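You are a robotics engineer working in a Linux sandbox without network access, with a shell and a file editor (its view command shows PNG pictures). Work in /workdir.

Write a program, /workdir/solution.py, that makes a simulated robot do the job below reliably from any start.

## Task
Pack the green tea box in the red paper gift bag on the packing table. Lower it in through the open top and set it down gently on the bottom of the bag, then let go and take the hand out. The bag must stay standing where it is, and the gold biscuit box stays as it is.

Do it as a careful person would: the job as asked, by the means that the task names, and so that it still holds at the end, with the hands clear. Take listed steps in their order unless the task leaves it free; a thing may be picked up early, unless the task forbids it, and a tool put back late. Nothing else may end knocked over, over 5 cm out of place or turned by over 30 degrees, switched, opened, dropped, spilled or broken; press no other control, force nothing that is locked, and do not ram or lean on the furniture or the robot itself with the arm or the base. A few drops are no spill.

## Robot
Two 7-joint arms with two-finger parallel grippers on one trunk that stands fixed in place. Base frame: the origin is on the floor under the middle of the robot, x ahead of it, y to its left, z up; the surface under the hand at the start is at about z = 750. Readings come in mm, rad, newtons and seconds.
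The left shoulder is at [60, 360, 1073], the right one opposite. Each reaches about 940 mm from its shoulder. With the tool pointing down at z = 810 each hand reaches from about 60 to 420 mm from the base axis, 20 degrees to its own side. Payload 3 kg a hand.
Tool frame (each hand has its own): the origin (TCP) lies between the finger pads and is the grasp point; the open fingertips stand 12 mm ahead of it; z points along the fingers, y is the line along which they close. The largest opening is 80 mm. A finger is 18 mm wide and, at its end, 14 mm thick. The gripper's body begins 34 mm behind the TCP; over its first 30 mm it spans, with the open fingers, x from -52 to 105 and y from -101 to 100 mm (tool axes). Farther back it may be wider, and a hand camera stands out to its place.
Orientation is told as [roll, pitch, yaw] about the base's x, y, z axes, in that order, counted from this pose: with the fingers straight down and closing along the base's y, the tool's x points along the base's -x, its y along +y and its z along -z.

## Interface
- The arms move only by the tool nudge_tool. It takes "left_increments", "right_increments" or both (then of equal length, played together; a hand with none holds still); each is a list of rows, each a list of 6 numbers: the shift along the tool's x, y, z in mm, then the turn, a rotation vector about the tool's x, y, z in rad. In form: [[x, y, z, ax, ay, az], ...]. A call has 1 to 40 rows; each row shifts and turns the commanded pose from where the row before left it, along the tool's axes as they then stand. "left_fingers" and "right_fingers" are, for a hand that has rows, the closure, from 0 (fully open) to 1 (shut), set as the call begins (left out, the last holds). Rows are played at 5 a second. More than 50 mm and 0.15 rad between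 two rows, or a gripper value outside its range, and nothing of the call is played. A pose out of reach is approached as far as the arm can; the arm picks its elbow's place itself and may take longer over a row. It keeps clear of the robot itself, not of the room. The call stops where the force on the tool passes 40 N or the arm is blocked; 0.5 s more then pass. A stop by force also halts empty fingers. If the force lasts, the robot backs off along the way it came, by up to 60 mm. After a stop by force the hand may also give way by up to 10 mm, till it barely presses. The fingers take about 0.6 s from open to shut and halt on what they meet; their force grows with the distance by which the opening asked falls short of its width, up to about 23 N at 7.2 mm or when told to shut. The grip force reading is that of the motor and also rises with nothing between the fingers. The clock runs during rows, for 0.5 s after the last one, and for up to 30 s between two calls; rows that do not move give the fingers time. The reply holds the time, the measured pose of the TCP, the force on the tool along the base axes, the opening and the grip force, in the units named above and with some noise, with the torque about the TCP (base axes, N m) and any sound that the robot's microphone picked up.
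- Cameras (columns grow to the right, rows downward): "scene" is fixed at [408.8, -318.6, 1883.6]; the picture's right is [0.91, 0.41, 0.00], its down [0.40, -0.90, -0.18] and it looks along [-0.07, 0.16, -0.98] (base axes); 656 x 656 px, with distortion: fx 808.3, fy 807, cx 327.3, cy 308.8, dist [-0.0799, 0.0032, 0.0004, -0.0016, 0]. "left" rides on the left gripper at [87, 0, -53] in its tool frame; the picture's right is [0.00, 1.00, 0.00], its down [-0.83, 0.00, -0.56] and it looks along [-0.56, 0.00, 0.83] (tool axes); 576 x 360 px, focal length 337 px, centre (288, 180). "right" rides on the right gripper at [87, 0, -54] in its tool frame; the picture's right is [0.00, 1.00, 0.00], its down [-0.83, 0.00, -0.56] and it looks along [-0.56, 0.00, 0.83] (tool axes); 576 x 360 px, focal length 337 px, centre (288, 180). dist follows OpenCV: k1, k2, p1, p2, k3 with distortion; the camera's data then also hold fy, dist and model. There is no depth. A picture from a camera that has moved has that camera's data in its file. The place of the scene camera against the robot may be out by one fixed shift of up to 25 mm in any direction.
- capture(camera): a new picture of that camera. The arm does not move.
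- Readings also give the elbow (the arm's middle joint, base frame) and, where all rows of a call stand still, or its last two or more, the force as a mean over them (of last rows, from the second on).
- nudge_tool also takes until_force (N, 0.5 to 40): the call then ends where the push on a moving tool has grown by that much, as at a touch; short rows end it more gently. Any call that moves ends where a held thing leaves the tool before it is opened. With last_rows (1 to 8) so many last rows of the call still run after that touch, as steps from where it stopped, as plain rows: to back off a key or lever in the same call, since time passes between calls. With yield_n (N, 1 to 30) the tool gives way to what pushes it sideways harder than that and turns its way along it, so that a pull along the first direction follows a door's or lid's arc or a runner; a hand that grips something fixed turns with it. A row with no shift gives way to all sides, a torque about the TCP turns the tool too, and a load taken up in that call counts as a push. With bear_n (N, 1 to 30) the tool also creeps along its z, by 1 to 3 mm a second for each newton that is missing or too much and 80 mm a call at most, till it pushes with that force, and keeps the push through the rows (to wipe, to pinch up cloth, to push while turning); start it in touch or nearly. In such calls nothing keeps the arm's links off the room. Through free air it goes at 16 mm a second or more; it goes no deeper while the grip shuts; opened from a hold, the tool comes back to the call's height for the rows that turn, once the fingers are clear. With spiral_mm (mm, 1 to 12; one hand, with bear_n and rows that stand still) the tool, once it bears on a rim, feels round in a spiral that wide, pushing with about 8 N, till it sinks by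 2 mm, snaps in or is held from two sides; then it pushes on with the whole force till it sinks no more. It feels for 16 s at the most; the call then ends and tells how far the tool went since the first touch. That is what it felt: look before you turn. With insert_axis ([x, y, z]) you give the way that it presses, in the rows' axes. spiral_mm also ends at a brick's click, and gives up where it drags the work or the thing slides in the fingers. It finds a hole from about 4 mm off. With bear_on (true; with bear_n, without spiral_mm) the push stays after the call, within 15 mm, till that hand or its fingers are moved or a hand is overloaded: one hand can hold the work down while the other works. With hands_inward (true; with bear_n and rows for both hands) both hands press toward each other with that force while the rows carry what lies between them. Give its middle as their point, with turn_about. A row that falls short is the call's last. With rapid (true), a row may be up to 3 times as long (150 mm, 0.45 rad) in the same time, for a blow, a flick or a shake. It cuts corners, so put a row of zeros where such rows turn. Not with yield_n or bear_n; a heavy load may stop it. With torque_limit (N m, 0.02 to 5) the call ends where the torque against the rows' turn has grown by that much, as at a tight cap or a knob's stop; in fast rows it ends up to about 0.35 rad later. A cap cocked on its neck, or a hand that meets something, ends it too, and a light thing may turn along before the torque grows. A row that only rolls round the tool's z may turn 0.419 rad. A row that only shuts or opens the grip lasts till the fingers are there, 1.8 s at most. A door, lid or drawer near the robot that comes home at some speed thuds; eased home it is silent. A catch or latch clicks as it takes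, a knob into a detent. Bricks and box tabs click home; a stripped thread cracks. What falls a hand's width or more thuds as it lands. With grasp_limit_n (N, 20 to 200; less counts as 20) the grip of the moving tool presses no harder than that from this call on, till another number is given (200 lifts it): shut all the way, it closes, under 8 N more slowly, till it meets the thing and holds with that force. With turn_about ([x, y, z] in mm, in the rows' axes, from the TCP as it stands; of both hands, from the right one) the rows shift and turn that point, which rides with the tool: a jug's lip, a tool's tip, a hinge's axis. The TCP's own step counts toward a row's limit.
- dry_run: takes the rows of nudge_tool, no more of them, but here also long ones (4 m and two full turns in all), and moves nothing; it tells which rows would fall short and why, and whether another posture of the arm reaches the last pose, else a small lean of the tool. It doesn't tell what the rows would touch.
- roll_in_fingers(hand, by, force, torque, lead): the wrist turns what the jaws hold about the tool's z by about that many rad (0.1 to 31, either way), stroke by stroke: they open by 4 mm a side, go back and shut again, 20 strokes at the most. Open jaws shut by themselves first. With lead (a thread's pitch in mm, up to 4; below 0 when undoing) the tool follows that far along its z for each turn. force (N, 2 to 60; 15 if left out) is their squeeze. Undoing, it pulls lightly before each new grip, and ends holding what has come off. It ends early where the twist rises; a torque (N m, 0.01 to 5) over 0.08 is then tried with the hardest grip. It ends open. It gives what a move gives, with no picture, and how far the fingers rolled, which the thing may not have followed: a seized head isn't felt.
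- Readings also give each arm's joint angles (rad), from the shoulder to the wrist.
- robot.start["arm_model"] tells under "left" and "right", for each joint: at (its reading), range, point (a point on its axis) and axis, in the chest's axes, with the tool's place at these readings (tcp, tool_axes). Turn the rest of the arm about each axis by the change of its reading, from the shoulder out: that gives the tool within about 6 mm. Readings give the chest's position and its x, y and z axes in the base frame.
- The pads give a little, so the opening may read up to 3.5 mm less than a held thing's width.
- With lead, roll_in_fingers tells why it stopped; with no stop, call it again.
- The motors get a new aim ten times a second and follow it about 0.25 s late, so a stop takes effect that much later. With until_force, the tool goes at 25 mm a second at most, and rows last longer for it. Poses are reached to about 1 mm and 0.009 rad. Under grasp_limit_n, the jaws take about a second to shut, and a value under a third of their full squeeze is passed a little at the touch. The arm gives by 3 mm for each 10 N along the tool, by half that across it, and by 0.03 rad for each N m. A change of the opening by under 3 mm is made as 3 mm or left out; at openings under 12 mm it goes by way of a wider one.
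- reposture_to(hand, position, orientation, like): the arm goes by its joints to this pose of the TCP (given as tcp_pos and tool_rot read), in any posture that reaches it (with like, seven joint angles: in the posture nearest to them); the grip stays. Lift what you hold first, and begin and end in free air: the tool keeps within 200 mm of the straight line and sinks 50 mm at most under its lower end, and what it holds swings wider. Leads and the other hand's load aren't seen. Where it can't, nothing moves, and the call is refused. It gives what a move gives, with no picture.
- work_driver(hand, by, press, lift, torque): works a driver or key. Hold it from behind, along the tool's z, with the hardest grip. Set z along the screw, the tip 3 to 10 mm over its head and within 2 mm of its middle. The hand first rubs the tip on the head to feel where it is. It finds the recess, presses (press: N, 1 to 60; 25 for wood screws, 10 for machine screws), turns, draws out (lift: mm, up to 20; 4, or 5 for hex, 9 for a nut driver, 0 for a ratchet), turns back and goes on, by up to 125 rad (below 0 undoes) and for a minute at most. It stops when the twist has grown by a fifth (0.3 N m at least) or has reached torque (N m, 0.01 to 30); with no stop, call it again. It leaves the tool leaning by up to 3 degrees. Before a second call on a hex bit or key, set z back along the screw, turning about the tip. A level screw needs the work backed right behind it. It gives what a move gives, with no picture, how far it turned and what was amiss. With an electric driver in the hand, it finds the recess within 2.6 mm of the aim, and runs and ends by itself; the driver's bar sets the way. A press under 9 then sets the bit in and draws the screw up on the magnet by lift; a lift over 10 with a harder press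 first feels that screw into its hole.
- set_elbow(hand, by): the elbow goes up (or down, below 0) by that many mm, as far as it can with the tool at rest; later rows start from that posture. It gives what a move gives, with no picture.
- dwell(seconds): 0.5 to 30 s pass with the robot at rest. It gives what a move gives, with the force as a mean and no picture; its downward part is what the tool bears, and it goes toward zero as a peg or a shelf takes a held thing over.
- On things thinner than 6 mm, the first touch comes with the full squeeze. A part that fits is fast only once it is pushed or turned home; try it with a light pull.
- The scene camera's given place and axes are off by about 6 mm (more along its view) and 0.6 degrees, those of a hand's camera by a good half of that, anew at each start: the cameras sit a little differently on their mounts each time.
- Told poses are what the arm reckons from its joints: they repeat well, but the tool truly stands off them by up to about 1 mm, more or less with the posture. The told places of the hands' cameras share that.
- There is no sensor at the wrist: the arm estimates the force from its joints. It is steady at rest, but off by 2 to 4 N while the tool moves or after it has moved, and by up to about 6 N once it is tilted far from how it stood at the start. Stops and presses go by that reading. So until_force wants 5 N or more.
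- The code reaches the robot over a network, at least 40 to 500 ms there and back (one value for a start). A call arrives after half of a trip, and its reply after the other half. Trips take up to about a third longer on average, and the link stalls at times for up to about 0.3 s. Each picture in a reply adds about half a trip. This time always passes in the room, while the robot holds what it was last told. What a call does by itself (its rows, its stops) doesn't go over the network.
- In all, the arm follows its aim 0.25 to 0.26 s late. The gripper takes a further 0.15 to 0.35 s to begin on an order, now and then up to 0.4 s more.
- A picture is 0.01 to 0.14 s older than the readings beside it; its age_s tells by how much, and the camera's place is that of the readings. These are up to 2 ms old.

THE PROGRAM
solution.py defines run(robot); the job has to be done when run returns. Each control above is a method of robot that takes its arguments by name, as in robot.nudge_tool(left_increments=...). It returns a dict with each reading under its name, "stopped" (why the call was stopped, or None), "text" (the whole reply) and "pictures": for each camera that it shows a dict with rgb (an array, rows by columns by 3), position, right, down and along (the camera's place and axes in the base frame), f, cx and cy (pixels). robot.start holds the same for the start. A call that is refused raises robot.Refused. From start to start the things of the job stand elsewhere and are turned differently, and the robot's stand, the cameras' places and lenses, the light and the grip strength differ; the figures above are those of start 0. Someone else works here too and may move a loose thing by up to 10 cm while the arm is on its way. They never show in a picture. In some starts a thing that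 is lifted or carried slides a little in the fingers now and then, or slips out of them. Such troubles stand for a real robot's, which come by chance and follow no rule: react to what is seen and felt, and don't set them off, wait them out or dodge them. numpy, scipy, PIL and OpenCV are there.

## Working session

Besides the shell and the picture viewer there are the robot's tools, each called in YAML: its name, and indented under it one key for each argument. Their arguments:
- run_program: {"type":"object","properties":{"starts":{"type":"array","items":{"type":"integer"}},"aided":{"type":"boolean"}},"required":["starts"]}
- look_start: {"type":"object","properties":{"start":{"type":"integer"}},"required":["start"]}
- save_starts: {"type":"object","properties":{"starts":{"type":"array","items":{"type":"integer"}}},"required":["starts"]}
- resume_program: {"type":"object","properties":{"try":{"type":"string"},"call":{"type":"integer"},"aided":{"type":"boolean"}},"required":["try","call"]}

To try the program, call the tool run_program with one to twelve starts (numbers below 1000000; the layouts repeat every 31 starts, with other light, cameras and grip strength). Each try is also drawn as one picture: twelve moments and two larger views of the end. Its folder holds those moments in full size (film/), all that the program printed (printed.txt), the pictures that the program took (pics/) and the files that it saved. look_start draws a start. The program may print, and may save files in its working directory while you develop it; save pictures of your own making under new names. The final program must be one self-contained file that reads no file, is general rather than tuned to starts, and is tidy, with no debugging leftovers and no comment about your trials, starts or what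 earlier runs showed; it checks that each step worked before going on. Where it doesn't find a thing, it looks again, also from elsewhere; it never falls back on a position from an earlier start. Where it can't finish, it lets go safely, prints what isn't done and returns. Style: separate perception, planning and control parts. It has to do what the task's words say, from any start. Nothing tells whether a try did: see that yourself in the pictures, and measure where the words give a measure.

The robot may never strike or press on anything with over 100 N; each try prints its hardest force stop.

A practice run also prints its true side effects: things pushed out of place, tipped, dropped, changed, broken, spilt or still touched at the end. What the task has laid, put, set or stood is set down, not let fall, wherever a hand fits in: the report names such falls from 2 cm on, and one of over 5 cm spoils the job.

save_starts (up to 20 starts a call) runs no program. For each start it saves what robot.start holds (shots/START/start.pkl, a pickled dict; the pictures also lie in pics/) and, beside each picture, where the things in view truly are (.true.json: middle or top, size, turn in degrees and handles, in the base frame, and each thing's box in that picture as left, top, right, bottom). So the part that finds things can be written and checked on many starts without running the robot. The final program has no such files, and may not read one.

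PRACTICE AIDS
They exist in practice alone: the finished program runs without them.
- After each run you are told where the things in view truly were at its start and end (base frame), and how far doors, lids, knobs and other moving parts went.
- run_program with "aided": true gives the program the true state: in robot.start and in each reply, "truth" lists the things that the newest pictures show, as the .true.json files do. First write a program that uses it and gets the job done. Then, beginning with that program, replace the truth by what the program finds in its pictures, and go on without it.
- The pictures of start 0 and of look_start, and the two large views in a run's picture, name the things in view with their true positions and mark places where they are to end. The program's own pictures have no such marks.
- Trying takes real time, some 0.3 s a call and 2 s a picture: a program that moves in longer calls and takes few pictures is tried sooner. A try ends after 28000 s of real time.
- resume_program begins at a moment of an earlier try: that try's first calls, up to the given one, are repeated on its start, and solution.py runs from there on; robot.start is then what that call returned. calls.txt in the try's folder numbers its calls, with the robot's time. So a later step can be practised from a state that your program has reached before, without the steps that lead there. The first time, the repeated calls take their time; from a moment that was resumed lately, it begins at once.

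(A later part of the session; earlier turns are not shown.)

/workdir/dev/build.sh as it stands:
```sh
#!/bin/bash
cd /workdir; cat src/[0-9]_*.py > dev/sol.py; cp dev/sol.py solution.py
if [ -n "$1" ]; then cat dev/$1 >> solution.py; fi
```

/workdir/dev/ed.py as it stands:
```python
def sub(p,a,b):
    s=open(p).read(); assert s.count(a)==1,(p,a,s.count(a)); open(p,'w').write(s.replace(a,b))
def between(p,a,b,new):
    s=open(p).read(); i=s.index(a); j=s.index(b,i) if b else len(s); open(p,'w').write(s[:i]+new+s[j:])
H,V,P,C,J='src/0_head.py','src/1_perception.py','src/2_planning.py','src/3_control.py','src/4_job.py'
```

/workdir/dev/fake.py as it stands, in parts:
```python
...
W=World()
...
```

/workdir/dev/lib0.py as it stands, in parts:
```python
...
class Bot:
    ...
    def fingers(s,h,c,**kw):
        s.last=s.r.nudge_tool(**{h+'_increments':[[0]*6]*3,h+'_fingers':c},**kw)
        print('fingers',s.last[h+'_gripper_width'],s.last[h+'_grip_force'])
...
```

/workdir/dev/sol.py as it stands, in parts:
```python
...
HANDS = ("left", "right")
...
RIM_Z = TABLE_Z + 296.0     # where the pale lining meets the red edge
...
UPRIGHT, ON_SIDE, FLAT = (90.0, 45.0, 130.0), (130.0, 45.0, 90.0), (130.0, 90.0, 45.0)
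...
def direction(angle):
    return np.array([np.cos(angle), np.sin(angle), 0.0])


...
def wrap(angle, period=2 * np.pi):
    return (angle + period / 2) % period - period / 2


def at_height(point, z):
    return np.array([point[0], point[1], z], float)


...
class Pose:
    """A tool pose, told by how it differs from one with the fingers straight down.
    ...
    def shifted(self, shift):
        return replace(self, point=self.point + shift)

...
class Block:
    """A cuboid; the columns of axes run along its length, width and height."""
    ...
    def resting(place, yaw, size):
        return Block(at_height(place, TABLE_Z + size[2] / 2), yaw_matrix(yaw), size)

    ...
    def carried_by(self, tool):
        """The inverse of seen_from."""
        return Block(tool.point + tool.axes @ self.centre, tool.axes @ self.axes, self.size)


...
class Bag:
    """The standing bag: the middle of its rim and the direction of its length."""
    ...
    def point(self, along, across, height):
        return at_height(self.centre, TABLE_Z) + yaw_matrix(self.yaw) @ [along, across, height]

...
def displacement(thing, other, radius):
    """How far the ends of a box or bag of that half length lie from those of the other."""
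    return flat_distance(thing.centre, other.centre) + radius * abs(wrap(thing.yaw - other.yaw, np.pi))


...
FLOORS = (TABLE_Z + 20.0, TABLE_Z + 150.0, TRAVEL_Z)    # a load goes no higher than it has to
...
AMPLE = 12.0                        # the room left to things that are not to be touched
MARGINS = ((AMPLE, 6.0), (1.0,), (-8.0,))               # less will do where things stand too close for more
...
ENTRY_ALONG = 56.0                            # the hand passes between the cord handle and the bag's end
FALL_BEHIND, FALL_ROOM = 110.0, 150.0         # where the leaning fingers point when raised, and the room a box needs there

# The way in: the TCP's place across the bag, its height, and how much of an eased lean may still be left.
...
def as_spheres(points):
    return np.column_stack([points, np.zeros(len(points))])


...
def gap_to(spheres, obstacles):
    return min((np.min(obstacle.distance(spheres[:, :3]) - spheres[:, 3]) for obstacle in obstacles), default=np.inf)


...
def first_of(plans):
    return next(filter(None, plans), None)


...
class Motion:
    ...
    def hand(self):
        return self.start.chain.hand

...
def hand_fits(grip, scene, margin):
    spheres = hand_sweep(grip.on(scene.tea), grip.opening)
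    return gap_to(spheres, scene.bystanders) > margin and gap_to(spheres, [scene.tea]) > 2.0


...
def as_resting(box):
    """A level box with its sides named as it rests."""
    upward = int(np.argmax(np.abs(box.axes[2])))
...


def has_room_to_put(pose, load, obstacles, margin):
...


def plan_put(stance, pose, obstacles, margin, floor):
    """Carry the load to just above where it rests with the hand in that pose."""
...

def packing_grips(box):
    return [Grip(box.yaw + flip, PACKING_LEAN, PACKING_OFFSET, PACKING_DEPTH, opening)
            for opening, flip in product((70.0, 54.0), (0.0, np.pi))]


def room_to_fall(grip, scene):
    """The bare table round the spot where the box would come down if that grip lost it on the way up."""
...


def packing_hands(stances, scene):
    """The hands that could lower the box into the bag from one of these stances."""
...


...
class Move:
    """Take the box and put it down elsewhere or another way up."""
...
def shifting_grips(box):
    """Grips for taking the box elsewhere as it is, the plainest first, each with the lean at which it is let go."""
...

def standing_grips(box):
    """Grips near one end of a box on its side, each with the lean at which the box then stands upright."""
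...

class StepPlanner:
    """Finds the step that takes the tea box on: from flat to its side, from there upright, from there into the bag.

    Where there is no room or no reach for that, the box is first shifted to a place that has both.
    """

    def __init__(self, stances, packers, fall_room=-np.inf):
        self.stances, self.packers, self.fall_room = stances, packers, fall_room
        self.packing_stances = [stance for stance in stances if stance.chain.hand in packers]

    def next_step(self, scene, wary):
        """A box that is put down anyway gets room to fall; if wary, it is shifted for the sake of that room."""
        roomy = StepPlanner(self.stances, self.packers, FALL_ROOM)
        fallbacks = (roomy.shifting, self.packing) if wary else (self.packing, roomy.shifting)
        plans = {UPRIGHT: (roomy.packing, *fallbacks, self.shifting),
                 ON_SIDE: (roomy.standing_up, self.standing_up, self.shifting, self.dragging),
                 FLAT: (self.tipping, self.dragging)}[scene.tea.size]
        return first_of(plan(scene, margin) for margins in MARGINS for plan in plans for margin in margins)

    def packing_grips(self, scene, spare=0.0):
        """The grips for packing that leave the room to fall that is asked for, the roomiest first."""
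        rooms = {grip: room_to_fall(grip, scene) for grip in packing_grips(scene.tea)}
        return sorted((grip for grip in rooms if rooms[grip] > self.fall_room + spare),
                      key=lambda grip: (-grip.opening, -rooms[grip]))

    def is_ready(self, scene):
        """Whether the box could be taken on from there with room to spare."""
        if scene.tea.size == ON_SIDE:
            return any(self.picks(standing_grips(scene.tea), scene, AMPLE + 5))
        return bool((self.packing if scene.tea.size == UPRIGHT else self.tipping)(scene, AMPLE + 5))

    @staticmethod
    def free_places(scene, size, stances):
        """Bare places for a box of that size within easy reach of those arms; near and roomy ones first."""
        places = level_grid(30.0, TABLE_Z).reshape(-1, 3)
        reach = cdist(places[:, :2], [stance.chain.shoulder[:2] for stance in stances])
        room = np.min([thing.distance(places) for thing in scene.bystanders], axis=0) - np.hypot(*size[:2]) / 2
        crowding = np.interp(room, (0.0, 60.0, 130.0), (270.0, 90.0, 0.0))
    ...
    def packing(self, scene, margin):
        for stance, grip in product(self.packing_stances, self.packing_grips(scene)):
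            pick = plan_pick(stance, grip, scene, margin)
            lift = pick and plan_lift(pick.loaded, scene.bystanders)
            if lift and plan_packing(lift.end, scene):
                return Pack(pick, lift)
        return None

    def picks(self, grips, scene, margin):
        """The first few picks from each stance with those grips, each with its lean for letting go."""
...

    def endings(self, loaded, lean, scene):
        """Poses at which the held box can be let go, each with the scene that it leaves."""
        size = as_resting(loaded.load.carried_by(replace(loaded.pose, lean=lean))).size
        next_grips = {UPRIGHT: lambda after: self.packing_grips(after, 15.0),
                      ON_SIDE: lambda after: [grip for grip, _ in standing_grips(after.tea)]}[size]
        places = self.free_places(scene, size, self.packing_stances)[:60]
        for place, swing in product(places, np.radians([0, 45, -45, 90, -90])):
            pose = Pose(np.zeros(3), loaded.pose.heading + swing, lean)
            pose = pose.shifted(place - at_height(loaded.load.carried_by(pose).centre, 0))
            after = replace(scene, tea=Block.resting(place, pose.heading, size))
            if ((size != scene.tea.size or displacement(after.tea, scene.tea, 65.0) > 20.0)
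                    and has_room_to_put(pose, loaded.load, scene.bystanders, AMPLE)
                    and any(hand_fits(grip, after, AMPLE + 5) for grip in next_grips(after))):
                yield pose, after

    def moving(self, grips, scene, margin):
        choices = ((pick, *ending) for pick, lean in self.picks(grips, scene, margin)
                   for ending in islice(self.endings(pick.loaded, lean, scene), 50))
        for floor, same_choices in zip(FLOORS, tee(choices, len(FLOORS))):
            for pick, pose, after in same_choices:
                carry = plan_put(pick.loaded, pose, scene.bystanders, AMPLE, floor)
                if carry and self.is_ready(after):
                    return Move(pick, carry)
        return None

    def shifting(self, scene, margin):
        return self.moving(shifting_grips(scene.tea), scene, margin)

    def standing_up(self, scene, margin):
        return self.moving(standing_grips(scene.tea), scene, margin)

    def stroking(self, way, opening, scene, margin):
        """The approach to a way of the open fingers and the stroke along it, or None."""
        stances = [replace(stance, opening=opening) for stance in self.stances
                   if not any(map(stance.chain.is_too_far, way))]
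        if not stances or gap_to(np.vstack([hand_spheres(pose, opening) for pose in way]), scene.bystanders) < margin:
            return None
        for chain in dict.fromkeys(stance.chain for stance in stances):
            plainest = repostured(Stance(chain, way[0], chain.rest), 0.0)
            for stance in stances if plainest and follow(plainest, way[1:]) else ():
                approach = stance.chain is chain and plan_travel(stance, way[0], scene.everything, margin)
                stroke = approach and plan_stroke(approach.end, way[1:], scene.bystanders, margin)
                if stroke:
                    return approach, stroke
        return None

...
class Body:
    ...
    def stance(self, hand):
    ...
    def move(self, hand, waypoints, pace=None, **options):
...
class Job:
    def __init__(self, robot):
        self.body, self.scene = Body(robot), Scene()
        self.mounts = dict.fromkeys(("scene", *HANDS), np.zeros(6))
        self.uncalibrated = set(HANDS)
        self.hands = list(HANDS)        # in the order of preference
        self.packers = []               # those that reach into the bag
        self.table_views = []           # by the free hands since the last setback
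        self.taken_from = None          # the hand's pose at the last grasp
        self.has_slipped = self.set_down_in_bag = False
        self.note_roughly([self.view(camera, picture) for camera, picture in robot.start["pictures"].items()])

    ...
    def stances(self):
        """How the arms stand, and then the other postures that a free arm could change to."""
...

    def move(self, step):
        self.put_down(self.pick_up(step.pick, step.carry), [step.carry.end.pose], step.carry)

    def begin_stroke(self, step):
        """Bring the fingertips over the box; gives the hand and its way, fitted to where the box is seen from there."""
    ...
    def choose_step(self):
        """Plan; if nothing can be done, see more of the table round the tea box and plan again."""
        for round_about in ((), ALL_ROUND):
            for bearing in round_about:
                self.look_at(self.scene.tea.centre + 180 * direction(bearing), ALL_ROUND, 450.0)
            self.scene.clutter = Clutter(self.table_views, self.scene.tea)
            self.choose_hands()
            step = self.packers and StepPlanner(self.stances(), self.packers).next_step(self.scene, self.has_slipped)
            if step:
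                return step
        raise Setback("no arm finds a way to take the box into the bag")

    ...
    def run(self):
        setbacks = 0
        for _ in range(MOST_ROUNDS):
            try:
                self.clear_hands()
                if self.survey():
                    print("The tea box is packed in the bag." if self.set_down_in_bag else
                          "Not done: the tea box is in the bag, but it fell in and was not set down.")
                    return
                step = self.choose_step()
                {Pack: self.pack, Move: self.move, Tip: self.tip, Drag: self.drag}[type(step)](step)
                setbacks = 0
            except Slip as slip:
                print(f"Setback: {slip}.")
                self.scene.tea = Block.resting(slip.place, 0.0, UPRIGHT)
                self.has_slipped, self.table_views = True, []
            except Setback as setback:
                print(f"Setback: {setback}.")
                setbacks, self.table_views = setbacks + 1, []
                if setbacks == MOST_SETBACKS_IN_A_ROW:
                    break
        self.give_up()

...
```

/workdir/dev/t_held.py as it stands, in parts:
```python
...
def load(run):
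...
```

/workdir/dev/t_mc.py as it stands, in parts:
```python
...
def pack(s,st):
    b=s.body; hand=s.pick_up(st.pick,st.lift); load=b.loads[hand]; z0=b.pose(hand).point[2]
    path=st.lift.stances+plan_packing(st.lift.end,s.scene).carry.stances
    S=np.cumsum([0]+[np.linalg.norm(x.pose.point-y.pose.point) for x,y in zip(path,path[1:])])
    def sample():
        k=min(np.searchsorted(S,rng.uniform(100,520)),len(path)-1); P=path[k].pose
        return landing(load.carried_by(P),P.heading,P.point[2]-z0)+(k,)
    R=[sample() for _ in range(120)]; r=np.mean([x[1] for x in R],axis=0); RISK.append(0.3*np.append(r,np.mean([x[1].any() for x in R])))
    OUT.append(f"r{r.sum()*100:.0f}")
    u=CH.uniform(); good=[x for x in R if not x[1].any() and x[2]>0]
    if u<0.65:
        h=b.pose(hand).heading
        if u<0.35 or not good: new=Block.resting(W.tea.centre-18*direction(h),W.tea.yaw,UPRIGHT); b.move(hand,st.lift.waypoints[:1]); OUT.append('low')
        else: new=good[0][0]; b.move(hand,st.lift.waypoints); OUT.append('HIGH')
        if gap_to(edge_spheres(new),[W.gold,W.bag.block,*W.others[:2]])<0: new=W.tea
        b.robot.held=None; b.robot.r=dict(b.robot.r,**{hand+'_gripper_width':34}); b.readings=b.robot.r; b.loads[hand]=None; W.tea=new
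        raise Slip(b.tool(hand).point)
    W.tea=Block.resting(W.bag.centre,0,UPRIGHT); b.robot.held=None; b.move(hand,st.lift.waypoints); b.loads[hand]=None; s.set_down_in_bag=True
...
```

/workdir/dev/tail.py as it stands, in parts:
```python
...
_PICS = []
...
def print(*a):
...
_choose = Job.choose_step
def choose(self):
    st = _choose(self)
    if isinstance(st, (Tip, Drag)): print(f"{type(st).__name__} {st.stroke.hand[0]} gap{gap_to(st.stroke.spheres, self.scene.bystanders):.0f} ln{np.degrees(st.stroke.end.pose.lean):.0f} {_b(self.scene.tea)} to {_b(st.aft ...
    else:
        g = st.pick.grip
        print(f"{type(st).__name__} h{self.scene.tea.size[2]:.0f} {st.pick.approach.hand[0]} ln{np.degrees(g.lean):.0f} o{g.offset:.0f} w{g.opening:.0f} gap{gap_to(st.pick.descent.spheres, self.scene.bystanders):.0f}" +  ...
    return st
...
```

```bash
cd /workdir; python3 - <<'E'
import sys; sys.path.insert(0,'dev')
from ed import *
between(P,"    def endings(self, loaded, lean, scene):","    def stroking",'''    def endings(self, loaded, lean, scene):
        """Poses at which the held box can be let go, each with the scene that it leaves."""
        size = as_resting(loaded.load.carried_by(replace(loaded.pose, lean=lean))).size
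        places = self.free_places(scene, size, self.packing_stances)[:240 if self.fall_room > 0 else 60]
        for place, swing in product(places, np.radians([0, 45, -45, 90, -90])):
            pose = Pose(np.zeros(3), loaded.pose.heading + swing, lean)
            pose = pose.shifted(place - at_height(loaded.load.carried_by(pose).centre, 0))
            after = replace(scene, tea=Block.resting(place, pose.heading, size))
            grips = self.packing_grips(after, 15.0) if size == UPRIGHT else dict(standing_grips(after.tea))
            if (grips and (size != scene.tea.size or displacement(after.tea, scene.tea, 65.0) > 20.0)
                    and has_room_to_put(pose, loaded.load, scene.bystanders, AMPLE)
                    and any(hand_fits(grip, after, AMPLE + 5) for grip in grips)):
                yield pose, after

    def moving(self, grips, scene, margin):
        choices = ((pick, *ending) for pick, lean in self.picks(grips, scene, margin)
                   for ending in islice(self.endings(pick.loaded, lean, scene), 50))
        floors = FLOORS[:1] if self.fall_room > 0 else FLOORS
        for floor, same_choices in zip(floors, tee(choices, len(floors))):
            for pick, pose, after in same_choices:
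                carry = plan_put(pick.loaded, pose, scene.bystanders, AMPLE, floor)
                if carry and self.is_ready(after):
                    return Move(pick, carry)
        return None

    def shifting(self, scene, margin):
        return self.moving(shifting_grips(scene.tea), scene, margin)

    def standing_up(self, scene, margin):
        return self.moving(standing_grips(scene.tea), scene, margin)

''')
sub('dev/t_mc.py','''OUT.append(f"r{r.sum()*100:.0f}")''','''OUT.append(f"[{W.tea.centre[0]:.0f},{W.tea.centre[1]-W.bag.centre[1]:.0f} hd{np.degrees(wrap(b.pose(hand).heading)):.0f} R{gap_to(as_spheres([at_height(W.tea.centre,750)-110*direction(b.pose(hand).heading)]),s.scene.bystanders):.0f} r{'/'.join(f'{x*100:.0f}' for x in r)}]")''')
E
bash dev/build.sh; cp dev/sol_v8_tested.py solution.py; cp dev/sol.py dev/sol_b.py
export OMP_NUM_THREADS=1 OPENBLAS_NUM_THREADS=1
(timeout 570 python3 dev/t_mc.py sol_b 1 0 15 > /tmp/mc_b1.txt 2>&1 & timeout 570 python3 dev/t_mc.py sol_b 1 15 31 > /tmp/mc_b2.txt 2>&1; wait); cat /tmp/mc_b[12].txt | sed -E 's/Setback: the box slipped out of the fingers. \| //g; s/ ln22 o28//g; s/ \| rep[0-9.]+//g; s/ w70//g; s/ g-?[0-9]+//g; s/ ln-?[0-9]+ o-?[0-9]+//g; s/ \| / /g' | cut -c1-300
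```

```text
 0 [333. -70.] y-90 h130: Pack r 0s [333,280 hd-90 R127 r8/0/1/11] HIGH Move r 4s (up20 d37) Pack r 5s [310,380 hd-160 R42 r20/0/0/0] low Pack r 5s [327,386 hd-160 R25 r25/0/0/0] low Pack r 6s [344,393 hd20 R41 r0/0/0/18] low Pack r 6s [327,386 hd20 R24 r0/0/0/33] OK 27s
 1 [813. 361.] y45 h130: rep0.6 Pack l 0s [813,326 hd-135 R121 r4/0/0/16] HIGH Pack l 2s [827,304 hd156 R0 r39/0/11/0] OK 3s
 2 [ 479. -167.] y-75 h130: Move r 1s (up20 d196) Pack r 0s [580,430 hd-165 R187 r0/0/0/0] low Pack r 0s [597,435 hd-165 R182 r0/0/0/0] low Pack r 0s [615,439 hd-165 R179 r0/0/0/0] OK 2s
 3 [629. 339.] y38 h130: Pack l 0s [629,389 hd-142 R118 r23/0/2/0] low Move l 0s (up20 d96) Pack l 0s [730,440 hd-142 R174 r18/0/0/0] low Pack l 0s [744,451 hd-142 R173 r20/0/0/0] OK 2s
 4 [454. -18.] y-41 h130: Pack r 0s [454,332 hd-41 R86 r0/0/9/0] OK 1s
 5 [559. 332.] y30 h130: Pack l 0s [559,382 hd-150 R120 r25/4/4/0] OK 1s
 6 [746.  35.] y-29 h130: Move r 1s (up20 d204) Pack r 0s [550,440 hd-164 R168 r4/1/0/0] HIGH Drag r 1s ln15 [670. 120.] y-5 h45 Tip l 0s Move r 4s (up20 d191) Pack r 8s [610,380 hd130 R69 r12/0/0/0] low Pack r 8s [622,366 hd-50 R71 r0/0/0/0] HIGH Move r 7s (up20 d36) Pack r 7s [370,320 hd-169 R69 r
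 7 [378. 330.] y-90 h130: Pack r 0s [378,280 hd-90 R82 r8/0/0/0] HIGH Pack r 14s [349,288 hd-36 R60 r0/0/0/24] OK 15s
 8 [397. -20.] y-90 h130: Pack r 0s [397,280 hd-90 R63 r9/0/2/0] low Pack r 6s [397,298 hd-90 R59 r8/0/1/0] OK 7s
 9 [638. 140.] y-45 h130: Move r 7s (up20 d77) Pack r 0s [580,490 hd-45 R20 r0/22/0/0] OK 8s
10 [731. 359.] y-70 h130: Pack l 0s [731,309 hd110 R125 r0/0/8/0] OK 1s
11 [ 453. -154.] y70 h130: Move r 9s (up20 d105) Pack r 0s [370,310 hd70 R96 r0/0/8/5] low Pack r 7s [364,293 hd70 R99 r0/0/2/11] HIGH Move l 10s (up20 d84) Pack r 6s [340,310 hd40 R56 r0/0/0/21] HIGH Move l 1s (up20 d198) Move r 6s (up20 d51) Pack r 6s [340,310 hd-168 R80 r7/0/2/0] low Pack r 7s [3
12 [470. -90.] y86 h130: Move r w54 6s (up20 d117) Pack r 0s [370,320 hd-94 R77 r1/0/0/0] low Pack r 6s [371,338 hd-94 R76 r1/0/0/0] OK 13s
13 [634.  85.] y37 h130: Pack r 0s [634,385 hd-143 R160 r2/0/0/0] OK 1s
14 [480.  -5.] y32 h130: Pack r 0s [480,345 hd32 R104 r0/0/11/0] OK 1s
TOTAL gold/small/bag/off/any % [ 47.   6.  14.  35. 101.] /10  first [17.  6.  9.  6. 38.] not done 0 of 15 moves 13
15 [582.  55.] y-56 h130: Pack r 0s [582,405 hd-56 R36 r0/1/0/0] OK 1s
16 [584. 335.] y15 h130: Pack l w54 0s [584,385 hd15 R54 r10/0/0/0] HIGH Move r 9s (up150 d93) Pack r 9s [280,290 hd-80 R61 r0/0/0/23] HIGH Move l w54 18s (up20 d102) Move l 12s (up20 d274) Move l 0s (up20 d90) Pack l 43s [700,470 hd145 R169 r13/0/0/0] low Pack l 0s [715,460 hd145 R179 r2/0/0/0] low
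17 [589. -96.] y69 h130: Move r 10s (up20 d77) Pack r 0s [550,320 hd69 R32 r2/0/19/0] OK 11s
18 [567.  50.] y-25 h130: Pack r 0s [567,350 hd155 R83 r11/0/3/0] HIGH Drag l 1s ln15 [610.  60.] y-41 h45 Tip l 0s Move r 9s (up20 d81) Move r 0s (up20 d0) Pack r 0s [580,390 hd-131 R168 r1/2/0/0] OK 13s
19 [493. 326.] y-70 h130: Move l 1s (up20 d260) Pack l 0s [640,490 hd155 R177 r13/0/0/0] HIGH Move l 0s (up20 d67) Pack l 0s [700,550 hd110 R180 r13/0/0/0] OK 3s
20 [ 319. -120.] y-90 h130: Pack r 0s [319,280 hd90 R106 r7/0/7/20] low Pack r 7s [319,262 hd90 R102 r6/0/0/18] HIGH Drag l 23s ln15 [ 280. -240.] y71 h90 Move r 6s (up20 d259) Pack r 8s [340,460 hd-19 R36 r0/0/0/34] low Pack r 6s [323,466 hd-19 R19 r0/0/0/38] HIGH Pack r 6s [251,491 hd160 R101 r7/1
21 [566. 319.] y16 h130: Pack l 0s [566,369 hd16 R71 r0/0/3/0] OK 1s
22 [632.   4.] y43 h130: Pack r 0s [632,354 hd-137 R216 r0/0/0/0] HIGH Drag l 0s ln15 [670.  60.] y58 h45 Drag l 0s ln15 [640.  60.] y58 h45 Tip r 0s Move r 2s (up20 d40) Pack r 0s [580,440 hd148 R172 r0/0/0/0] low Pack r 0s [595,431 hd148 R165 r2/0/0/0] low Pack r 0s [611,421 hd148 R159 r2/0/0/0] O
23 [591. 124.] y88 h130: Pack r 0s [591,474 hd-92 R66 r0/17/0/0] OK 1s
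24 [515. 140.] y67 h130: Move l w54 1s (up20 d150) Pack r 0s [370,280 hd67 R127 r0/0/0/4] low Pack r 9s [363,263 hd67 R120 r0/0/0/12] HIGH Move r 1s (up20 d24) Move r 8s (up20 d121) Pack r 7s [310,190 hd-101 R130 r0/0/0/16] HIGH Move l 8s (up20 d42) Pack r 10s [340,340 hd79 R120 r0/0/0/14] HIGH Move
25 [356. 330.] y-90 h130: Pack r 0s [356,280 hd-90 R104 r14/0/0/2] low Pack r 14s [356,298 hd-90 R100 r3/0/0/7] low Pack r 14s [356,316 hd-90 R99 r8/0/0/4] low Pack r 13s [356,334 hd-90 R99 r2/0/0/2] HIGH Move r 16s (up20 d45) Pack l 9s [400,340 hd57 R103 r6/0/6/0] low Pack l 10s [390,325 hd57 R103 
26 [331. -70.] y-90 h130: Pack r 0s [331,280 hd-90 R108 r17/0/1/15] HIGH Move r 5s (up20 d45) Pack r 5s [340,410 hd-0 R30 r0/0/0/19] low Pack r 5s [322,410 hd-0 R12 r0/0/0/37] low Pack r 5s [304,410 hd-0 R0 r0/0/0/48] OK 22s
27 [ 314. -120.] y-90 h130: Pack r 0s [314,280 hd90 R110 r6/0/0/21] OK 1s
28 [538. 642.] y-83 h130: Pack l 0s [538,392 hd97 R6 r32/0/24/0] OK 1s
29 [593. -32.] y65 h130: Pack r 0s [593,318 hd-115 R137 r16/0/3/0] low Pack r 0s [601,334 hd-115 R153 r17/0/0/0] HIGH Drag l 1s ln15 [610. 120.] y-46 h45 Tip l 1s Move l 6s (up20 d147) Move r 0s (up20 d42) Pack r 0s [580,440 hd179 R189 r2/0/0/0] HIGH Pack r 0s [684,437 hd162 R231 r0/0/0/0] low Pack 
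30 [524. -60.] y-26 h130: Move r 8s (up20 d45) Pack r 0s [490,320 hd-26 R79 r0/0/5/0] low Pack r 6s [474,328 hd-26 R88 r0/0/10/0] HIGH Drag r 1s ln15 [400. -30.] y37 h45 Tip r 0s Move r 5s (up20 d36) Pack r 5s [340,440 hd127 R79 r2/0/0/0] low Pack r 5s [351,426 hd-53 R85 r0/0/0/19] HIGH Pack r 5s [3
TOTAL gold/small/bag/off/any % [ 47.   4.  23.  92. 165.] /10  first [24.  3. 12. 12. 50.] not done 0 of 16 moves 31
```

```bash
cd /workdir; python3 - <<'E'
import sys; sys.path.insert(0,'dev')
from ed import *
sub(P,"""FALL_BEHIND, FALL_ROOM = 110.0, 150.0         # where the leaning fingers point when raised, and the room a box needs there
""","""
# A box that is lost on the way up comes down about where the leaning fingers point, and tumbles on from there.
FALL_BEHIND, FALL_ROOMS = 110.0, (150.0, 90.0)
""")
between(P,"    def next_step(self, scene, wary):","    def packing_grips",'''    def next_step(self, scene, wary):
        """A box that is put down anyway gets room to fall; if wary, it is shifted for the sake of that room."""
        planners = [StepPlanner(self.stances, self.packers, room) for room in FALL_ROOMS] + [self]
        packings, shiftings = [each.packing for each in planners], [each.shifting for each in planners]
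        plans = {UPRIGHT: sum(zip(packings, shiftings), ()) if wary else packings + shiftings,
                 ON_SIDE: [each.standing_up for each in planners] + [self.shifting, self.dragging],
                 FLAT: [self.tipping, self.dragging]}[scene.tea.size]
        return first_of(plan(scene, margin) for margins in MARGINS for plan in plans for margin in margins)

''')
E
bash dev/build.sh; cp dev/sol_v8_tested.py solution.py; cp dev/sol.py dev/sol_c.py
export OMP_NUM_THREADS=1 OPENBLAS_NUM_THREADS=1
(python3 dev/t_mc.py sol_c 3 > /tmp/mc_c.txt 2>&1 & python3 dev/t_mc.py sol_b 3 > /tmp/mc_b.txt 2>&1; wait); for k in base b c; do echo $k; grep -h TOTAL /tmp/mc_$k.txt; done
```

```text
Still running in the background as job /tmp/bash_jobs.1000/d7bd77f1e326 (pid 10983).
```

```bash
wc -l /tmp/mc_[bc].txt; for k in base b c; do echo $k; grep -h TOTAL /tmp/mc_$k.txt; done; grep -h 'Not done' /tmp/mc_base.txt /tmp/mc_[bc].txt | sed -E 's/Setback: the box slipped out of the fingers. \| //g; s/ ln22 o28//g; s/ \| rep[0-9.]+//g; s/ w70//g; s/ g-?[0-9]+//g; s/ ln-?[0-9]+ o-?[0-9]+//g; s/ \| / /g' | rev | cut -c1-330 | rev
```

```text
   95 /tmp/mc_b.txt
   96 /tmp/mc_c.txt
  191 total
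base
TOTAL gold/small/bag/off/any % [ 75.  19.  37. 100. 229.] /10  first [22.  4. 19.  9. 53.] not done 0 of 31 moves 40
TOTAL gold/small/bag/off/any % [ 66.  23.  52. 114. 251.] /10  first [24.  5. 19.  9. 55.] not done 1 of 62 moves 93
TOTAL gold/small/bag/off/any % [ 55.  22.  47.  98. 220.] /10  first [24.  5. 19.  9. 55.] not done 2 of 93 moves 122
b
TOTAL gold/small/bag/off/any % [ 60.   6.  20.  64. 148.] /10  first [20.  4. 12.  9. 43.] not done 0 of 31 moves 43
TOTAL gold/small/bag/off/any % [ 61.  12.  27.  85. 184.] /10  first [21.  5. 12.  9. 45.] not done 1 of 62 moves 111
c
TOTAL gold/small/bag/off/any % [ 50.  11.  21.  42. 122.] /10  first [20.  3. 11.  9. 42.] not done 0 of 31 moves 52
TOTAL gold/small/bag/off/any % [ 56.  15.  23.  55. 148.] /10  first [21.  3. 11.  9. 44.] not done 1 of 62 moves 125bash: rev: command not found
bash: rev: command not found
```

```bash
sleep 100; for k in base b c; do echo $k; grep -h TOTAL /tmp/mc_$k.txt | tail -1; done; python3 - <<'E'
import re
for k in ('base','b','c'):
    for l in open(f'/tmp/mc_{k}.txt'):
        if 'Not done' in l:
            l=re.sub(r'Setback: the box slipped out of the fingers. \| | ln22 o28| \| rep[0-9.]+| w70| g-?\d+| ln-?\d+ o-?\d+','',l).replace(' | ',' '); print(k,l[:30],'...',l[-420:])
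E
grep -ho 'Pack[^|]* [0-9]*s\|Move[^|]* [0-9]*s\|Drag[^|]* [0-9]*s\|Tip[^|]* [0-9]*s' /tmp/mc_c.txt | awk '{print $NF+0}' | sort -n | awk '{a[NR]=$1}END{print a[int(NR/2)],a[int(NR*.9)],a[int(NR*.99)],a[NR]}'
```

```text
base
TOTAL gold/small/bag/off/any % [ 55.  22.  47.  98. 220.] /10  first [24.  5. 19.  9. 55.] not done 2 of 93 moves 122
b
TOTAL gold/small/bag/off/any % [ 61.  12.  27.  85. 184.] /10  first [21.  5. 12.  9. 45.] not done 1 of 62 moves 111
c
TOTAL gold/small/bag/off/any % [ 56.  15.  23.  55. 148.] /10  first [21.  3. 11.  9. 44.] not done 1 of 62 moves 125
base 10 [731. 359.] y-70 h130: Pack ... 10 [731. 359.] y-70 h130: Pack l 0s r10 low Pack l 0s r15 HIGH Setback: no arm finds a way to take the box into the bag. Setback: no arm finds a way to take the box into the bag. Not done: the tea box is not packed in the bag. 20s

base 10 [731. 359.] y-70 h130: Pack ... 10 [731. 359.] y-70 h130: Pack l 0s r8 low Pack l 0s r10 HIGH Drag l 3s ln-45 [730. 210.] y81 h45 Setback: no arm finds a way to take the box into the bag. Setback: a move of the left hand ended early (the arm fell short). Not done: the tea box is not packed in the bag. 26s

b 10 [731. 359.] y-70 h130: Pack ... 10 [731. 359.] y-70 h130: Pack l 0s [731,309 hd110 R125 r0/0/10/0] low Pack l 5s [737,292 hd110 R142 r0/0/15/0] HIGH Setback: no arm finds a way to take the box into the bag. Setback: no arm finds a way to take the box into the bag. Not done: the tea box is not packed in the bag. 23s

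b 10 [731. 359.] y-70 h130: Pack ... 10 [731. 359.] y-70 h130: Pack l 0s [731,309 hd110 R125 r0/0/8/0] low Pack l 5s [737,292 hd110 R142 r0/0/10/0] HIGH Drag l 3s ln-45 [730. 210.] y81 h45 Setback: no arm finds a way to take the box into the bag. Setback: a move of the left hand ended early (the arm fell short). Not done: the tea box is not packed in the bag. 28s

c 10 [731. 359.] y-70 h130: Pack ... 10 [731. 359.] y-70 h130: Pack l 0s [731,309 hd110 R125 r0/0/10/0] low Pack l 4s [737,292 hd110 R142 r0/0/15/0] HIGH Setback: no arm finds a way to take the box into the bag. Setback: no arm finds a way to take the box into the bag. Not done: the tea box is not packed in the bag. 22s

c 10 [731. 359.] y-70 h130: Pack ... 10 [731. 359.] y-70 h130: Pack l 0s [731,309 hd110 R125 r0/0/8/0] low Pack l 5s [737,292 hd110 R142 r0/0/10/0] HIGH Drag l 3s ln-45 [730. 210.] y81 h45 Setback: no arm finds a way to take the box into the bag. Setback: a move of the left hand ended early (the arm fell short). Not done: the tea box is not packed in the bag. 29s

1 7 12 31
```

```bash
cd /workdir; python3 - <<'E'
import sys; sys.path.insert(0,'dev')
from ed import *
between(P,"class StepPlanner:","    def is_ready",'''class StepPlanner:
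    """Finds the step that takes the tea box on: from flat to its side, from there upright, from there into the bag.

    Where there is no room or no reach for that, the box is first shifted to a place that has both.
    """

    def __init__(self, stances, packers, fall_room=None):
        self.stances, self.packers, self.fall_room = stances, packers, fall_room
        self.packing_stances = [stance for stance in stances if stance.chain.hand in packers]

    def next_step(self, scene, wary):
        """Ways that leave the box room to fall come first; if wary, it is even shifted for the sake of that room."""
        planners = [StepPlanner(self.stances, self.packers, room) for room in FALL_ROOMS] + [self]
        if scene.tea.size == FLAT:
            plans = [self.tipping, self.dragging]
        elif scene.tea.size == ON_SIDE:
            plans = [planner.standing_up for planner in planners] + [self.shifting, self.dragging]
        elif wary:
            plans = [plan for planner in planners for plan in (planner.packing, planner.shifting)]
        else:
            plans = [planner.packing for planner in planners] + [planner.shifting for planner in planners]
        return first_of(plan(scene, margin) for margins in MARGINS for plan in plans for margin in margins)

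    def roomy_grips(self, scene, spare=0.0):
        """The grips for packing that leave the room to fall that is asked for, the widest and roomiest first."""
        rooms = {grip: room_to_fall(grip, scene) for grip in packing_grips(scene.tea)}
        grips = [grip for grip in rooms if not self.fall_room or rooms[grip] > self.fall_room + spare]
        return sorted(grips, key=lambda grip: (-grip.opening, -rooms[grip]))

''')
sub(P,"product(self.packing_stances, self.packing_grips(scene))","product(self.packing_stances, self.roomy_grips(scene))")
sub(P,"[:240 if self.fall_room > 0 else 60]","[:240 if self.fall_room else 60]")
sub(P,"            grips = self.packing_grips(after, 15.0) if size == UPRIGHT else dict(standing_grips(after.tea))\n",
"            grips = self.roomy_grips(after, 15.0) if size == UPRIGHT else [grip for grip, _ in standing_grips(after.tea)]\n")
sub(P,"FLOORS[:1] if self.fall_room > 0 else FLOORS","FLOORS[:1] if self.fall_room else FLOORS")
sub(J,"next_step(self.scene, self.has_slipped)","next_step(self.scene, self.wary)")
sub(J,"        self.has_slipped = self.set_down_in_bag = False\n","        self.wary = False               # the box has slipped, and has not been shifted to a safer place since\n        self.set_down_in_bag = False\n")
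sub(J,"self.has_slipped, self.table_views = True, []","self.wary, self.table_views = True, []")
sub(J,"""    def move(self, step):
""","""    def move(self, step):
        if self.scene.tea.size == UPRIGHT:
            self.wary = False
""")
sub('dev/tail.py',"""if isinstance(st, Move) else ""))""","""if isinstance(st, Move) else f" room{room_to_fall(g, self.scene):.0f}") + f" wary{self.wary} views{len(self.table_views)} cpu{_time.process_time() - t0:.0f}")""")
sub('dev/tail.py',"    st = _choose(self)\n","    t0 = _time.process_time(); st = _choose(self)\n    if not isinstance(st, (Tip, Drag)): _PICS.append(dict(rooms=[r.astype(np.uint8) for r in np.clip(self.scene.clutter.rooms, 0, 255)], tea=self.scene.tea.centre))\n")
E
awk 'length>120{print FILENAME":"FNR": "$0}' src/*.py; cat dev/story.py | head -30; bash dev/build.sh tail.py; python3 dev/fake.py 0-4 | cut -c1-200
```

```text
src/2_planning.py:621:             grips = self.roomy_grips(after, 15.0) if size == UPRIGHT else [grip for grip, _ in standing_grips(after.tea)]
import pickle, cv2, numpy as np, re, sys
run=sys.argv[1]
P=pickle.load(open(f'runs/{run}/pics.pkl','rb'))
sel=[]; last=cur=0
for l in open(f'runs/{run}/log.txt'):
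    m=re.match(r'  pic(\d+)',l)
    if m: cur=int(m[1])
    if 'sight_box: tea' in l and 'True' in l: last=cur
    if re.match('Pack|Move|Tip|Drag',l): sel.append((last,l[:11]))
ims=[]
for i,t in sel:
    im=cv2.resize(P[i]['rgb'],(320,200),interpolation=cv2.INTER_AREA).copy(); cv2.putText(im,f'{i} {t}',(4,190),0,0.6,(255,255,255),2); ims.append(im)
while len(ims)%5: ims.append(ims[0]*0)
cv2.imwrite('dev/m.png',cv2.cvtColor(np.vstack([np.hstack(ims[k:k+5]) for k in range(0,len(ims),5)]),cv2.COLOR_RGB2BGR))
 0 [333. -70.] y-90 h130: Pack r ln22 o28 w70 g32 0s | OK 1s
 1 [813. 361.] y45 h130: rep0.6 | Pack l ln22 o28 w70 g39 0s | OK 1s
 2 [ 479. -167.] y-75 h130: Move r ln-50 o18 w70 g39 1s | (up20 d196) | Pack r ln22 o28 w70 g99 0s | OK 1s
 3 [629. 339.] y38 h130: Pack l ln22 o28 w70 g34 0s | OK 1s
```

run_program:
  starts: [169,167,153,152,131,148]

```text
start 169: the program ran to its end; ended at 458 s after 155 calls; force stops 0; side effects: marker black was pushed out of place; picture: runs/049_start169/film.png
truly, at the start (base frame, mm): tea box middle [480.0, -5.0, 815.0], turned -148.0 degrees; red gift bag middle [501.0, -350.0, 883.0]; red cord middle [437.0, -346.0, 1009.0]; red cord middle [582.0, -355.0, 928.0]
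truly, at the end (base frame, mm): tea box middle [475.0, -299.0, 816.0], turned -5.0 degrees; red gift bag middle [489.0, -354.0, 883.0]; red cord middle [424.0, -354.0, 1009.0]; red cord middle [570.0, -353.0, 928.0]
Pack h130 r ln22 o28 w70 gap56 room92 waryFalse views4 cpu0
Setback: the box slipped out of the fingers.
Drag r gap36 ln15 [488.8 111.3 772.5] y77.9 to [550.   30.  772.5] y-72.1
Tip l gap72 ln0 [552.9  33.3 772.5] y-79.6 to [474.2  18.9 795. ] y-79.6
Move h90 r ln-45 o45 w70 gap19 to [497.4  85.7] waryTrue views10 cpu1
Pack h130 r ln22 o28 w70 gap114 room193 waryTrue views14 cpu1
Setback: the box slipped out of the fingers.
Pack h130 r ln22 o28 w70 gap107 room161 waryTrue views2 cpu0
Setback: the box slipped out of the fingers.
Tip l gap48 ln0 [664.2   1.  772.5] y-73.6 to [587.4 -21.7 795. ] y-73.6
Move h90 r ln-45 o45 w70 gap59 to [510.2 108.9] waryTrue views7 cpu1
Pack h130 r ln22 o28 w70 gap84 room178 waryTrue views11 cpu1
The tea box is packed in the bag.

start 167: the program ran to its end; ended at 152 s after 56 calls; force stops 0; side effects: none; picture: runs/049_start167/film.png
truly, at the start (base frame, mm): tea box middle [470.0, -90.0, 815.0], turned -94.0 degrees; red gift bag middle [501.0, -350.0, 883.0]; red cord middle [437.0, -346.0, 1009.0]
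truly, at the end (base frame, mm): tea box middle [488.0, -293.0, 816.0], turned -8.0 degrees; red gift bag middle [501.0, -350.0, 883.0]; red cord middle [437.0, -346.0, 1009.0]
Move h130 l ln0 o0 w54 gap1 to [400. -30.] waryFalse views4 cpu7
Setback: the box slipped out of the fingers.
Move h130 r ln0 o35 w54 gap6 to [407.4  -3.2] waryTrue views2 cpu4
Pack h130 r ln22 o28 w70 gap17 room107 waryFalse views7 cpu0
The tea box is packed in the bag.

start 153: the program ran to its end; ended at 75 s after 24 calls; force stops 0; side effects: none; picture: runs/049_start153/film.png
truly, at the start (base frame, mm): tea box middle [593.0, -32.0, 815.0], turned 65.0 degrees; red gift bag middle [501.0, -350.0, 883.0]; red cord middle [437.0, -346.0, 1009.0]; red cord middle [582.0, -355.0, 928.0]
truly, at the end (base frame, mm): tea box middle [492.0, -297.0, 816.0], turned 172.0 degrees; red gift bag middle [501.0, -350.0, 883.0]; red cord middle [436.0, -347.0, 1009.0]; red cord middle [582.0, -355.0, 928.0]
Pack h130 r ln22 o28 w70 gap21 room137 waryFalse views4 cpu0
The tea box is packed in the bag.

start 152: the program ran to its end; ended at 1159 s after 397 calls; force stops 0; side effects: none; picture: runs/049_start152/film.png
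truly, at the start (base frame, mm): tea box middle [538.0, 642.0, 815.0], turned -83.0 degrees; red gift bag middle [501.0, 250.0, 883.0]; red cord middle [437.0, 254.0, 1009.0]
truly, at the end (base frame, mm): tea box middle [484.0, 197.0, 816.0], turned 2.0 degrees; red gift bag middle [501.0, 250.0, 883.0]; red cord middle [437.0, 255.0, 1010.0]
Pack h130 l ln22 o28 w70 gap25 room11 waryFalse views4 cpu0
Setback: the box slipped out of the fingers.
Move h130 l ln0 o0 w70 gap32 to [610. 660.] waryTrue views2 cpu3
Pack h130 l ln22 o28 w70 gap51 room119 waryFalse views7 cpu0
Setback: the box slipped out of the fingers.
Move h90 l ln-55 o45 w70 gap22 to [564.2 826.7] waryTrue views3 cpu1
Pack h130 l ln22 o28 w70 gap70 room170 waryTrue views7 cpu0
Setback: the box slipped out of the fingers.
Move h90 l ln35 o-45 w70 gap28 to [596.2 793.7] waryTrue views4 cpu1
Move h130 l ln0 o0 w70 gap59 to [610. 750.] waryTrue views8 cpu0
Pack h130 l ln22 o28 w70 gap102 room182 waryFalse views12 cpu1
Setback: the box slipped out of the fingers.
Move h90 l ln0 o0 w70 gap44 to [700. 600.] waryTrue views3 cpu24
Move h90 l ln0 o0 w70 gap58 to [700. 600.] waryTrue views7 cpu25
Move h90 l ln0 o0 w70 gap57 to [700. 600.] waryTrue views12 cpu25
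Move h90 l ln0 o0 w70 gap59 to [700. 600.] waryTrue views16 cpu27
Move h90 l ln0 o0 w70 gap58 to [700. 600.] waryTrue views21 cpu23
Move h90 l ln-55 o45 w70 gap51 to [ 471.1 -163.1] waryTrue views25 cpu3
Setback: the box slipped out of the fingers.
Drag l gap26 ln15 [736.5 692.3 772.5] y-59.8 to [580.  660.  772.5] y0.2
Drag l gap55 ln15 [591.  659.4 772.5] y-5.6 to [670.  630.  772.5] y24.4
Tip l gap27 ln0 [662.8 633.2 772.5] y20.7 to [634.6 708.  795. ] y20.7
Move h90 l ln35 o-45 w70 gap20 to [661.8 681.5] waryTrue views19 cpu1
Move h130 l ln0 o18 w70 gap66 to [ 506.3 -157.7] waryTrue views23 cpu5
Setback: the box slipped out of the fingers.
Drag l gap24 ln15 [805.2 596.1 772.5] y-33.1 to [670.  660.  772.5] y26.9
Drag l gap51 ln15 [694.7 658.7 772.5] y-0.4 to [580.  660.  772.5] y-0.4
Tip l gap20 ln0 [583.4 659.1 772.5] y-0.4 to [583.9 739.1 795. ] y-0.4
Move h90 l ln-55 o45 w70 gap15 to [596.  793.5] waryTrue views13 cpu2
Pack h130 l ln22 o28 w70 gap50 room173 waryTrue views17 cpu1
The tea box is packed in the bag.

start 131: the program ran to its end; ended at 91 s after 27 calls; force stops 0; side effects: none; picture: runs/049_start131/film.png
truly, at the start (base frame, mm): tea box middle [378.0, 330.0, 815.0], turned -90.0 degrees; red gift bag middle [501.0, 50.0, 883.0]; red cord middle [437.0, 54.0, 1009.0]
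truly, at the end (base frame, mm): tea box middle [483.0, -1.0, 816.0], turned 2.0 degrees; red gift bag middle [501.0, 50.0, 883.0]; red cord middle [437.0, 55.0, 1010.0]
Pack h130 r ln22 o28 w70 gap18 room87 waryFalse views5 cpu0
The tea box is packed in the bag.

start 148: the program ran to its end; ended at 458 s after 148 calls; force stops 0; side effects: none; picture: runs/049_start148/film.png
truly, at the start (base frame, mm): tea box middle [515.0, 140.0, 815.0], turned -113.0 degrees; red gift bag middle [551.0, -100.0, 883.0]; red cord middle [487.0, -96.0, 1009.0]; red cord middle [632.0, -105.0, 928.0]
truly, at the end (base frame, mm): tea box middle [542.0, -51.0, 816.0], turned 163.0 degrees; red gift bag middle [551.0, -101.0, 883.0]; red cord middle [486.0, -97.0, 1010.0]; red cord middle [632.0, -106.0, 928.0]
Move h130 l ln20 o0 w54 gap7 to [700. 300.] waryFalse views5 cpu2
Pack h130 l ln22 o28 w70 gap53 room192 waryFalse views10 cpu0
Setback: the box slipped out of the fingers.
Drag l gap21 ln15 [685.  116.4 772.5] y-88.8 to [730.  210.  772.5] y-88.8
Drag l gap26 ln15 [724.7 210.3 772.5] y-88.5 to [670.  420.  772.5] y31.5
Drag l gap31 ln15 [684.3 408.8 772.5] y48.5 to [730.  300.  772.5] y18.5
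Tip l gap24 ln0 [730.3 309.  772.5] y25.7 to [695.6 381.1 795. ] y25.7
Move h90 l ln-35 o45 w70 gap23 to [719.9 410.7] waryTrue views19 cpu1
Pack h130 l ln22 o28 w70 gap104 room181 waryTrue views24 cpu1
The tea box is packed in the bag.
```

```bash
cd /workdir; grep -n -B9 -E '^Move h90 l ln0 o0 w70 gap58 to \[700|^Move h130 l ln0 o18' runs/049_start152/log.txt | cut -c1-200 | head -40; cat > dev/t_pk.py <<'E'
import sys,pickle,re; sys.path.insert(0,'dev')
from sol import *
np.set_printoptions(suppress=True,precision=1,linewidth=200)
run=sys.argv[1]; P=pickle.load(open(f'runs/{run}/pics.pkl','rb'))
class R: pass
r=R(); r.start=pickle.load(open(f"shots/{run.split('start')[1]}/start.pkl",'rb'))
j=Job(r); bag=j.scene.bag
for k,p in enumerate(P):
    if 'rooms' in p:
        j.body.readings=P[k-1]['state']; j.hands=list(HANDS); j.scene.bag=Bag(np.array([501,250,RIM_Z]),np.radians(-93.2))
        S=j.stances(); print(k,p['tea'],packing_hands(S,j.scene),[(s.chain.hand[0],s.pose.point.round(),round(np.degrees(wrap(s.pose.heading)))) for s in S[:2]],len(S))
E
python3 dev/t_pk.py 049_start152
```

```text
234-  t351 l 6r [ 700.8  599.9 1101.6] hd124 ln0 w56.3 F[-1.3, 0.4, 0.4] q[-1.21, 0.83, 1.31, 1.37, -0.79, 1.51, -0.93]  
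235-  t355 l 14r [ 555.7  247.3 1269.9] hd177 ln-26 w56.3 F[-1.6, -1.3, 0.3] q[-0.72, 0.45, 1.26, 1.22, -0.24, 2.17, 0.45]  
236-  pic55 left
237-    fit_rim: [ 501.1  249.5 1046. ] y86.7 m0.97 len975 ends265
238-    sight_box: tea [674.7 580.9 815. ] y-54.3 m0.85 False
239-  t359 l 14r [ 731.5  555.1 1154.3] hd124 ln-26 w56.3 F[-1.3, -1.0, -0.3] q[-0.58, 0.87, 1.0, 0.81, -1.08, 1.99, -1.0]  
240-  pic56 left
241-    sight_box: tea [698.8 600.7 795. ] y-55.6 m0.95 True
242-    sight_box: gold [513.7 529.2 815. ] y89.4 m0.95 True
243:Move h90 l ln0 o0 w70 gap58 to [700. 600.] waryTrue views7 cpu25
--
312-    fit_rim: [ 501.1  249.6 1046. ] y86.7 m0.95 len955 ends245
313-    sight_box: tea [700.5 596.6 795. ] y-10.2 m0.93 False
314-  t539 l 20r [ 690.6  545.6 1153.3] hd80 ln-26 w56.3 F[-1.4, -0.5, -0.6] q[-1.26, 0.83, 1.6, 1.6, -1.27, 1.64, -1.43]  
315-  pic75 left
316-    sight_box: tea [697.6 599.9 795. ] y-10.2 m0.97 True
317-    sight_box: gold [513.6 530.  815. ] y89.7 m0.99 False
318-  t542 l 8r [ 513.4  474.7 1194.3] hd89 ln-25 w56.3 F[-1.3, -0.1, -1.5] q[-1.79, 0.85, 2.17, 2.09, -1.07, 1.82, -1.1]  
319-  pic76 left
320-    sight_box: gold [512.3 529.8 815. ] y89.3 m0.89 True
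321:Move h90 l ln0 o0 w70 gap58 to [700. 600.] waryTrue views21 cpu23
--
461-  t857 l 6r [ 636.2  745.8 1110.9] hd-69 ln-56 w56.3 F[-1.6, -0.7, -0.9] q[-1.46, 1.21, 1.42, 1.05, -0.2, 1.65, 1.58]  
462-  t865 r 38r [ 446.1  252.3 1269.3] hd-3 ln-25 w80.1 F[1.6, 2.3, -1.3] q[1.16, 0.53, -0.08, 0.9, -0.37, 1.53, -2.0]  
463-  pic109 right
464-    fit_rim: [ 499.4  249.4 1046. ] y86.4 m0.98 len980 ends270
465-    sight_box: tea [692.3 678.5 772.5] y66.2 m0.63 False
466-  t868 l 8r [ 654.7  698.6 1194.2] hd-69 ln-25 w56.3 F[-0.3, -1.2, -0.5] q[-1.3, 0.9, 1.35, 1.01, -0.44, 1.71, 1.7]  
467-  pic110 left
468-    sight_box: tea [673.8 649.  815. ] y-70.3 m0.96 True
469-    sight_box: gold [513.3 529.1 815. ] y88.7 m0.80 True
470:Move h130 l ln0 o18 w70 gap66 to [ 506.3 -157.7] waryTrue views23 cpu5
2 [538.2 641.3 815. ] ['left', 'right'] [('l', array([ 589.,  651., 1193.]), -172), ('r', array([ 334.,   38., 1359.]), 180)] 8
7 [542.3 630.6 815. ] ['left', 'right'] [('l', array([ 594.,  638., 1194.]), 180), ('r', array([ 334.,   37., 1359.]), 180)] 8
14 [609.3 662.8 815. ] ['left', 'right'] [('l', array([ 514.,  471., 1194.]), 89), ('r', array([ 334.,   37., 1359.]), 180)] 8
20 [610.5 821.2 795. ] ['left', 'right'] [('l', array([ 609.,  769., 1154.]), 88), ('r', array([ 298.,  -15., 1345.]), 180)] 8
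26 [580.4 809.2 815. ] ['left', 'right'] [('l', array([ 622.,  768., 1192.]), 134), ('r', array([ 298.,  -15., 1345.]), 180)] 8
33 [680.8 706.6 795. ] ['left', 'right'] [('l', array([ 511.,  476., 1194.]), 89), ('r', array([ 298.,  -15., 1345.]), 180)] 8
39 [558.2 831.5 815. ] ['left', 'right'] [('l', array([ 618.,  772., 1194.]), 135), ('r', array([ 298.,  -15., 1345.]), 180)] 8
45 [608.3 751.4 815. ] ['left', 'right'] [('l', array([ 651.,  711., 1194.]), 135), ('r', array([ 298.,  -15., 1345.]), 180)] 8
51 [679.7 583.  795. ] ['left', 'right'] [('l', array([ 710.,  539., 1153.]), 124), ('r', array([ 298.,  -15., 1345.]), 180)] 8
57 [698.8 600.7 795. ] ['left', 'right'] [('l', array([ 732.,  555., 1154.]), 124), ('r', array([ 298.,  -15., 1345.]), 180)] 8
64 [698.3 600.5 795. ] ['left', 'right'] [('l', array([ 514.,  474., 1193.]), 90), ('r', array([ 298.,  -15., 1345.]), 180)] 8
70 [699.  600.8 795. ] ['left', 'right'] [('l', array([ 730.,  556., 1153.]), 125), ('r', array([ 298.,  -15., 1345.]), 180)] 8
77 [697.6 599.9 795. ] ['left', 'right'] [('l', array([ 513.,  475., 1194.]), 89), ('r', array([ 298.,  -15., 1345.]), 180)] 8
83 [698.8 601.3 795. ] ['right'] [('l', array([ 732.,  556., 1154.]), 125), ('r', array([ 298.,  -15., 1345.]), 180)] 8
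105 [633.  711.4 795. ] ['left', 'right'] [('l', array([ 514.,  476., 1194.]), 90), ('r', array([ 351., -493., 1325.]), 100)] 8
111 [673.8 649.  815. ] ['right'] [('l', array([ 655.,  699., 1194.]), -69), ('r', array([ 446.,  252., 1270.]), -3)] 5
127 [584.6 740.8 795. ] ['left', 'right'] [('l', array([ 511.,  473., 1192.]), 88), ('r', array([ 231.,  -90., 1325.]), -3)] 8
133 [581. 811. 815.] ['left', 'right'] [('l', array([ 538.,  853., 1192.]), -46), ('r', array([ 231.,  -90., 1325.]), -3)] 5
```

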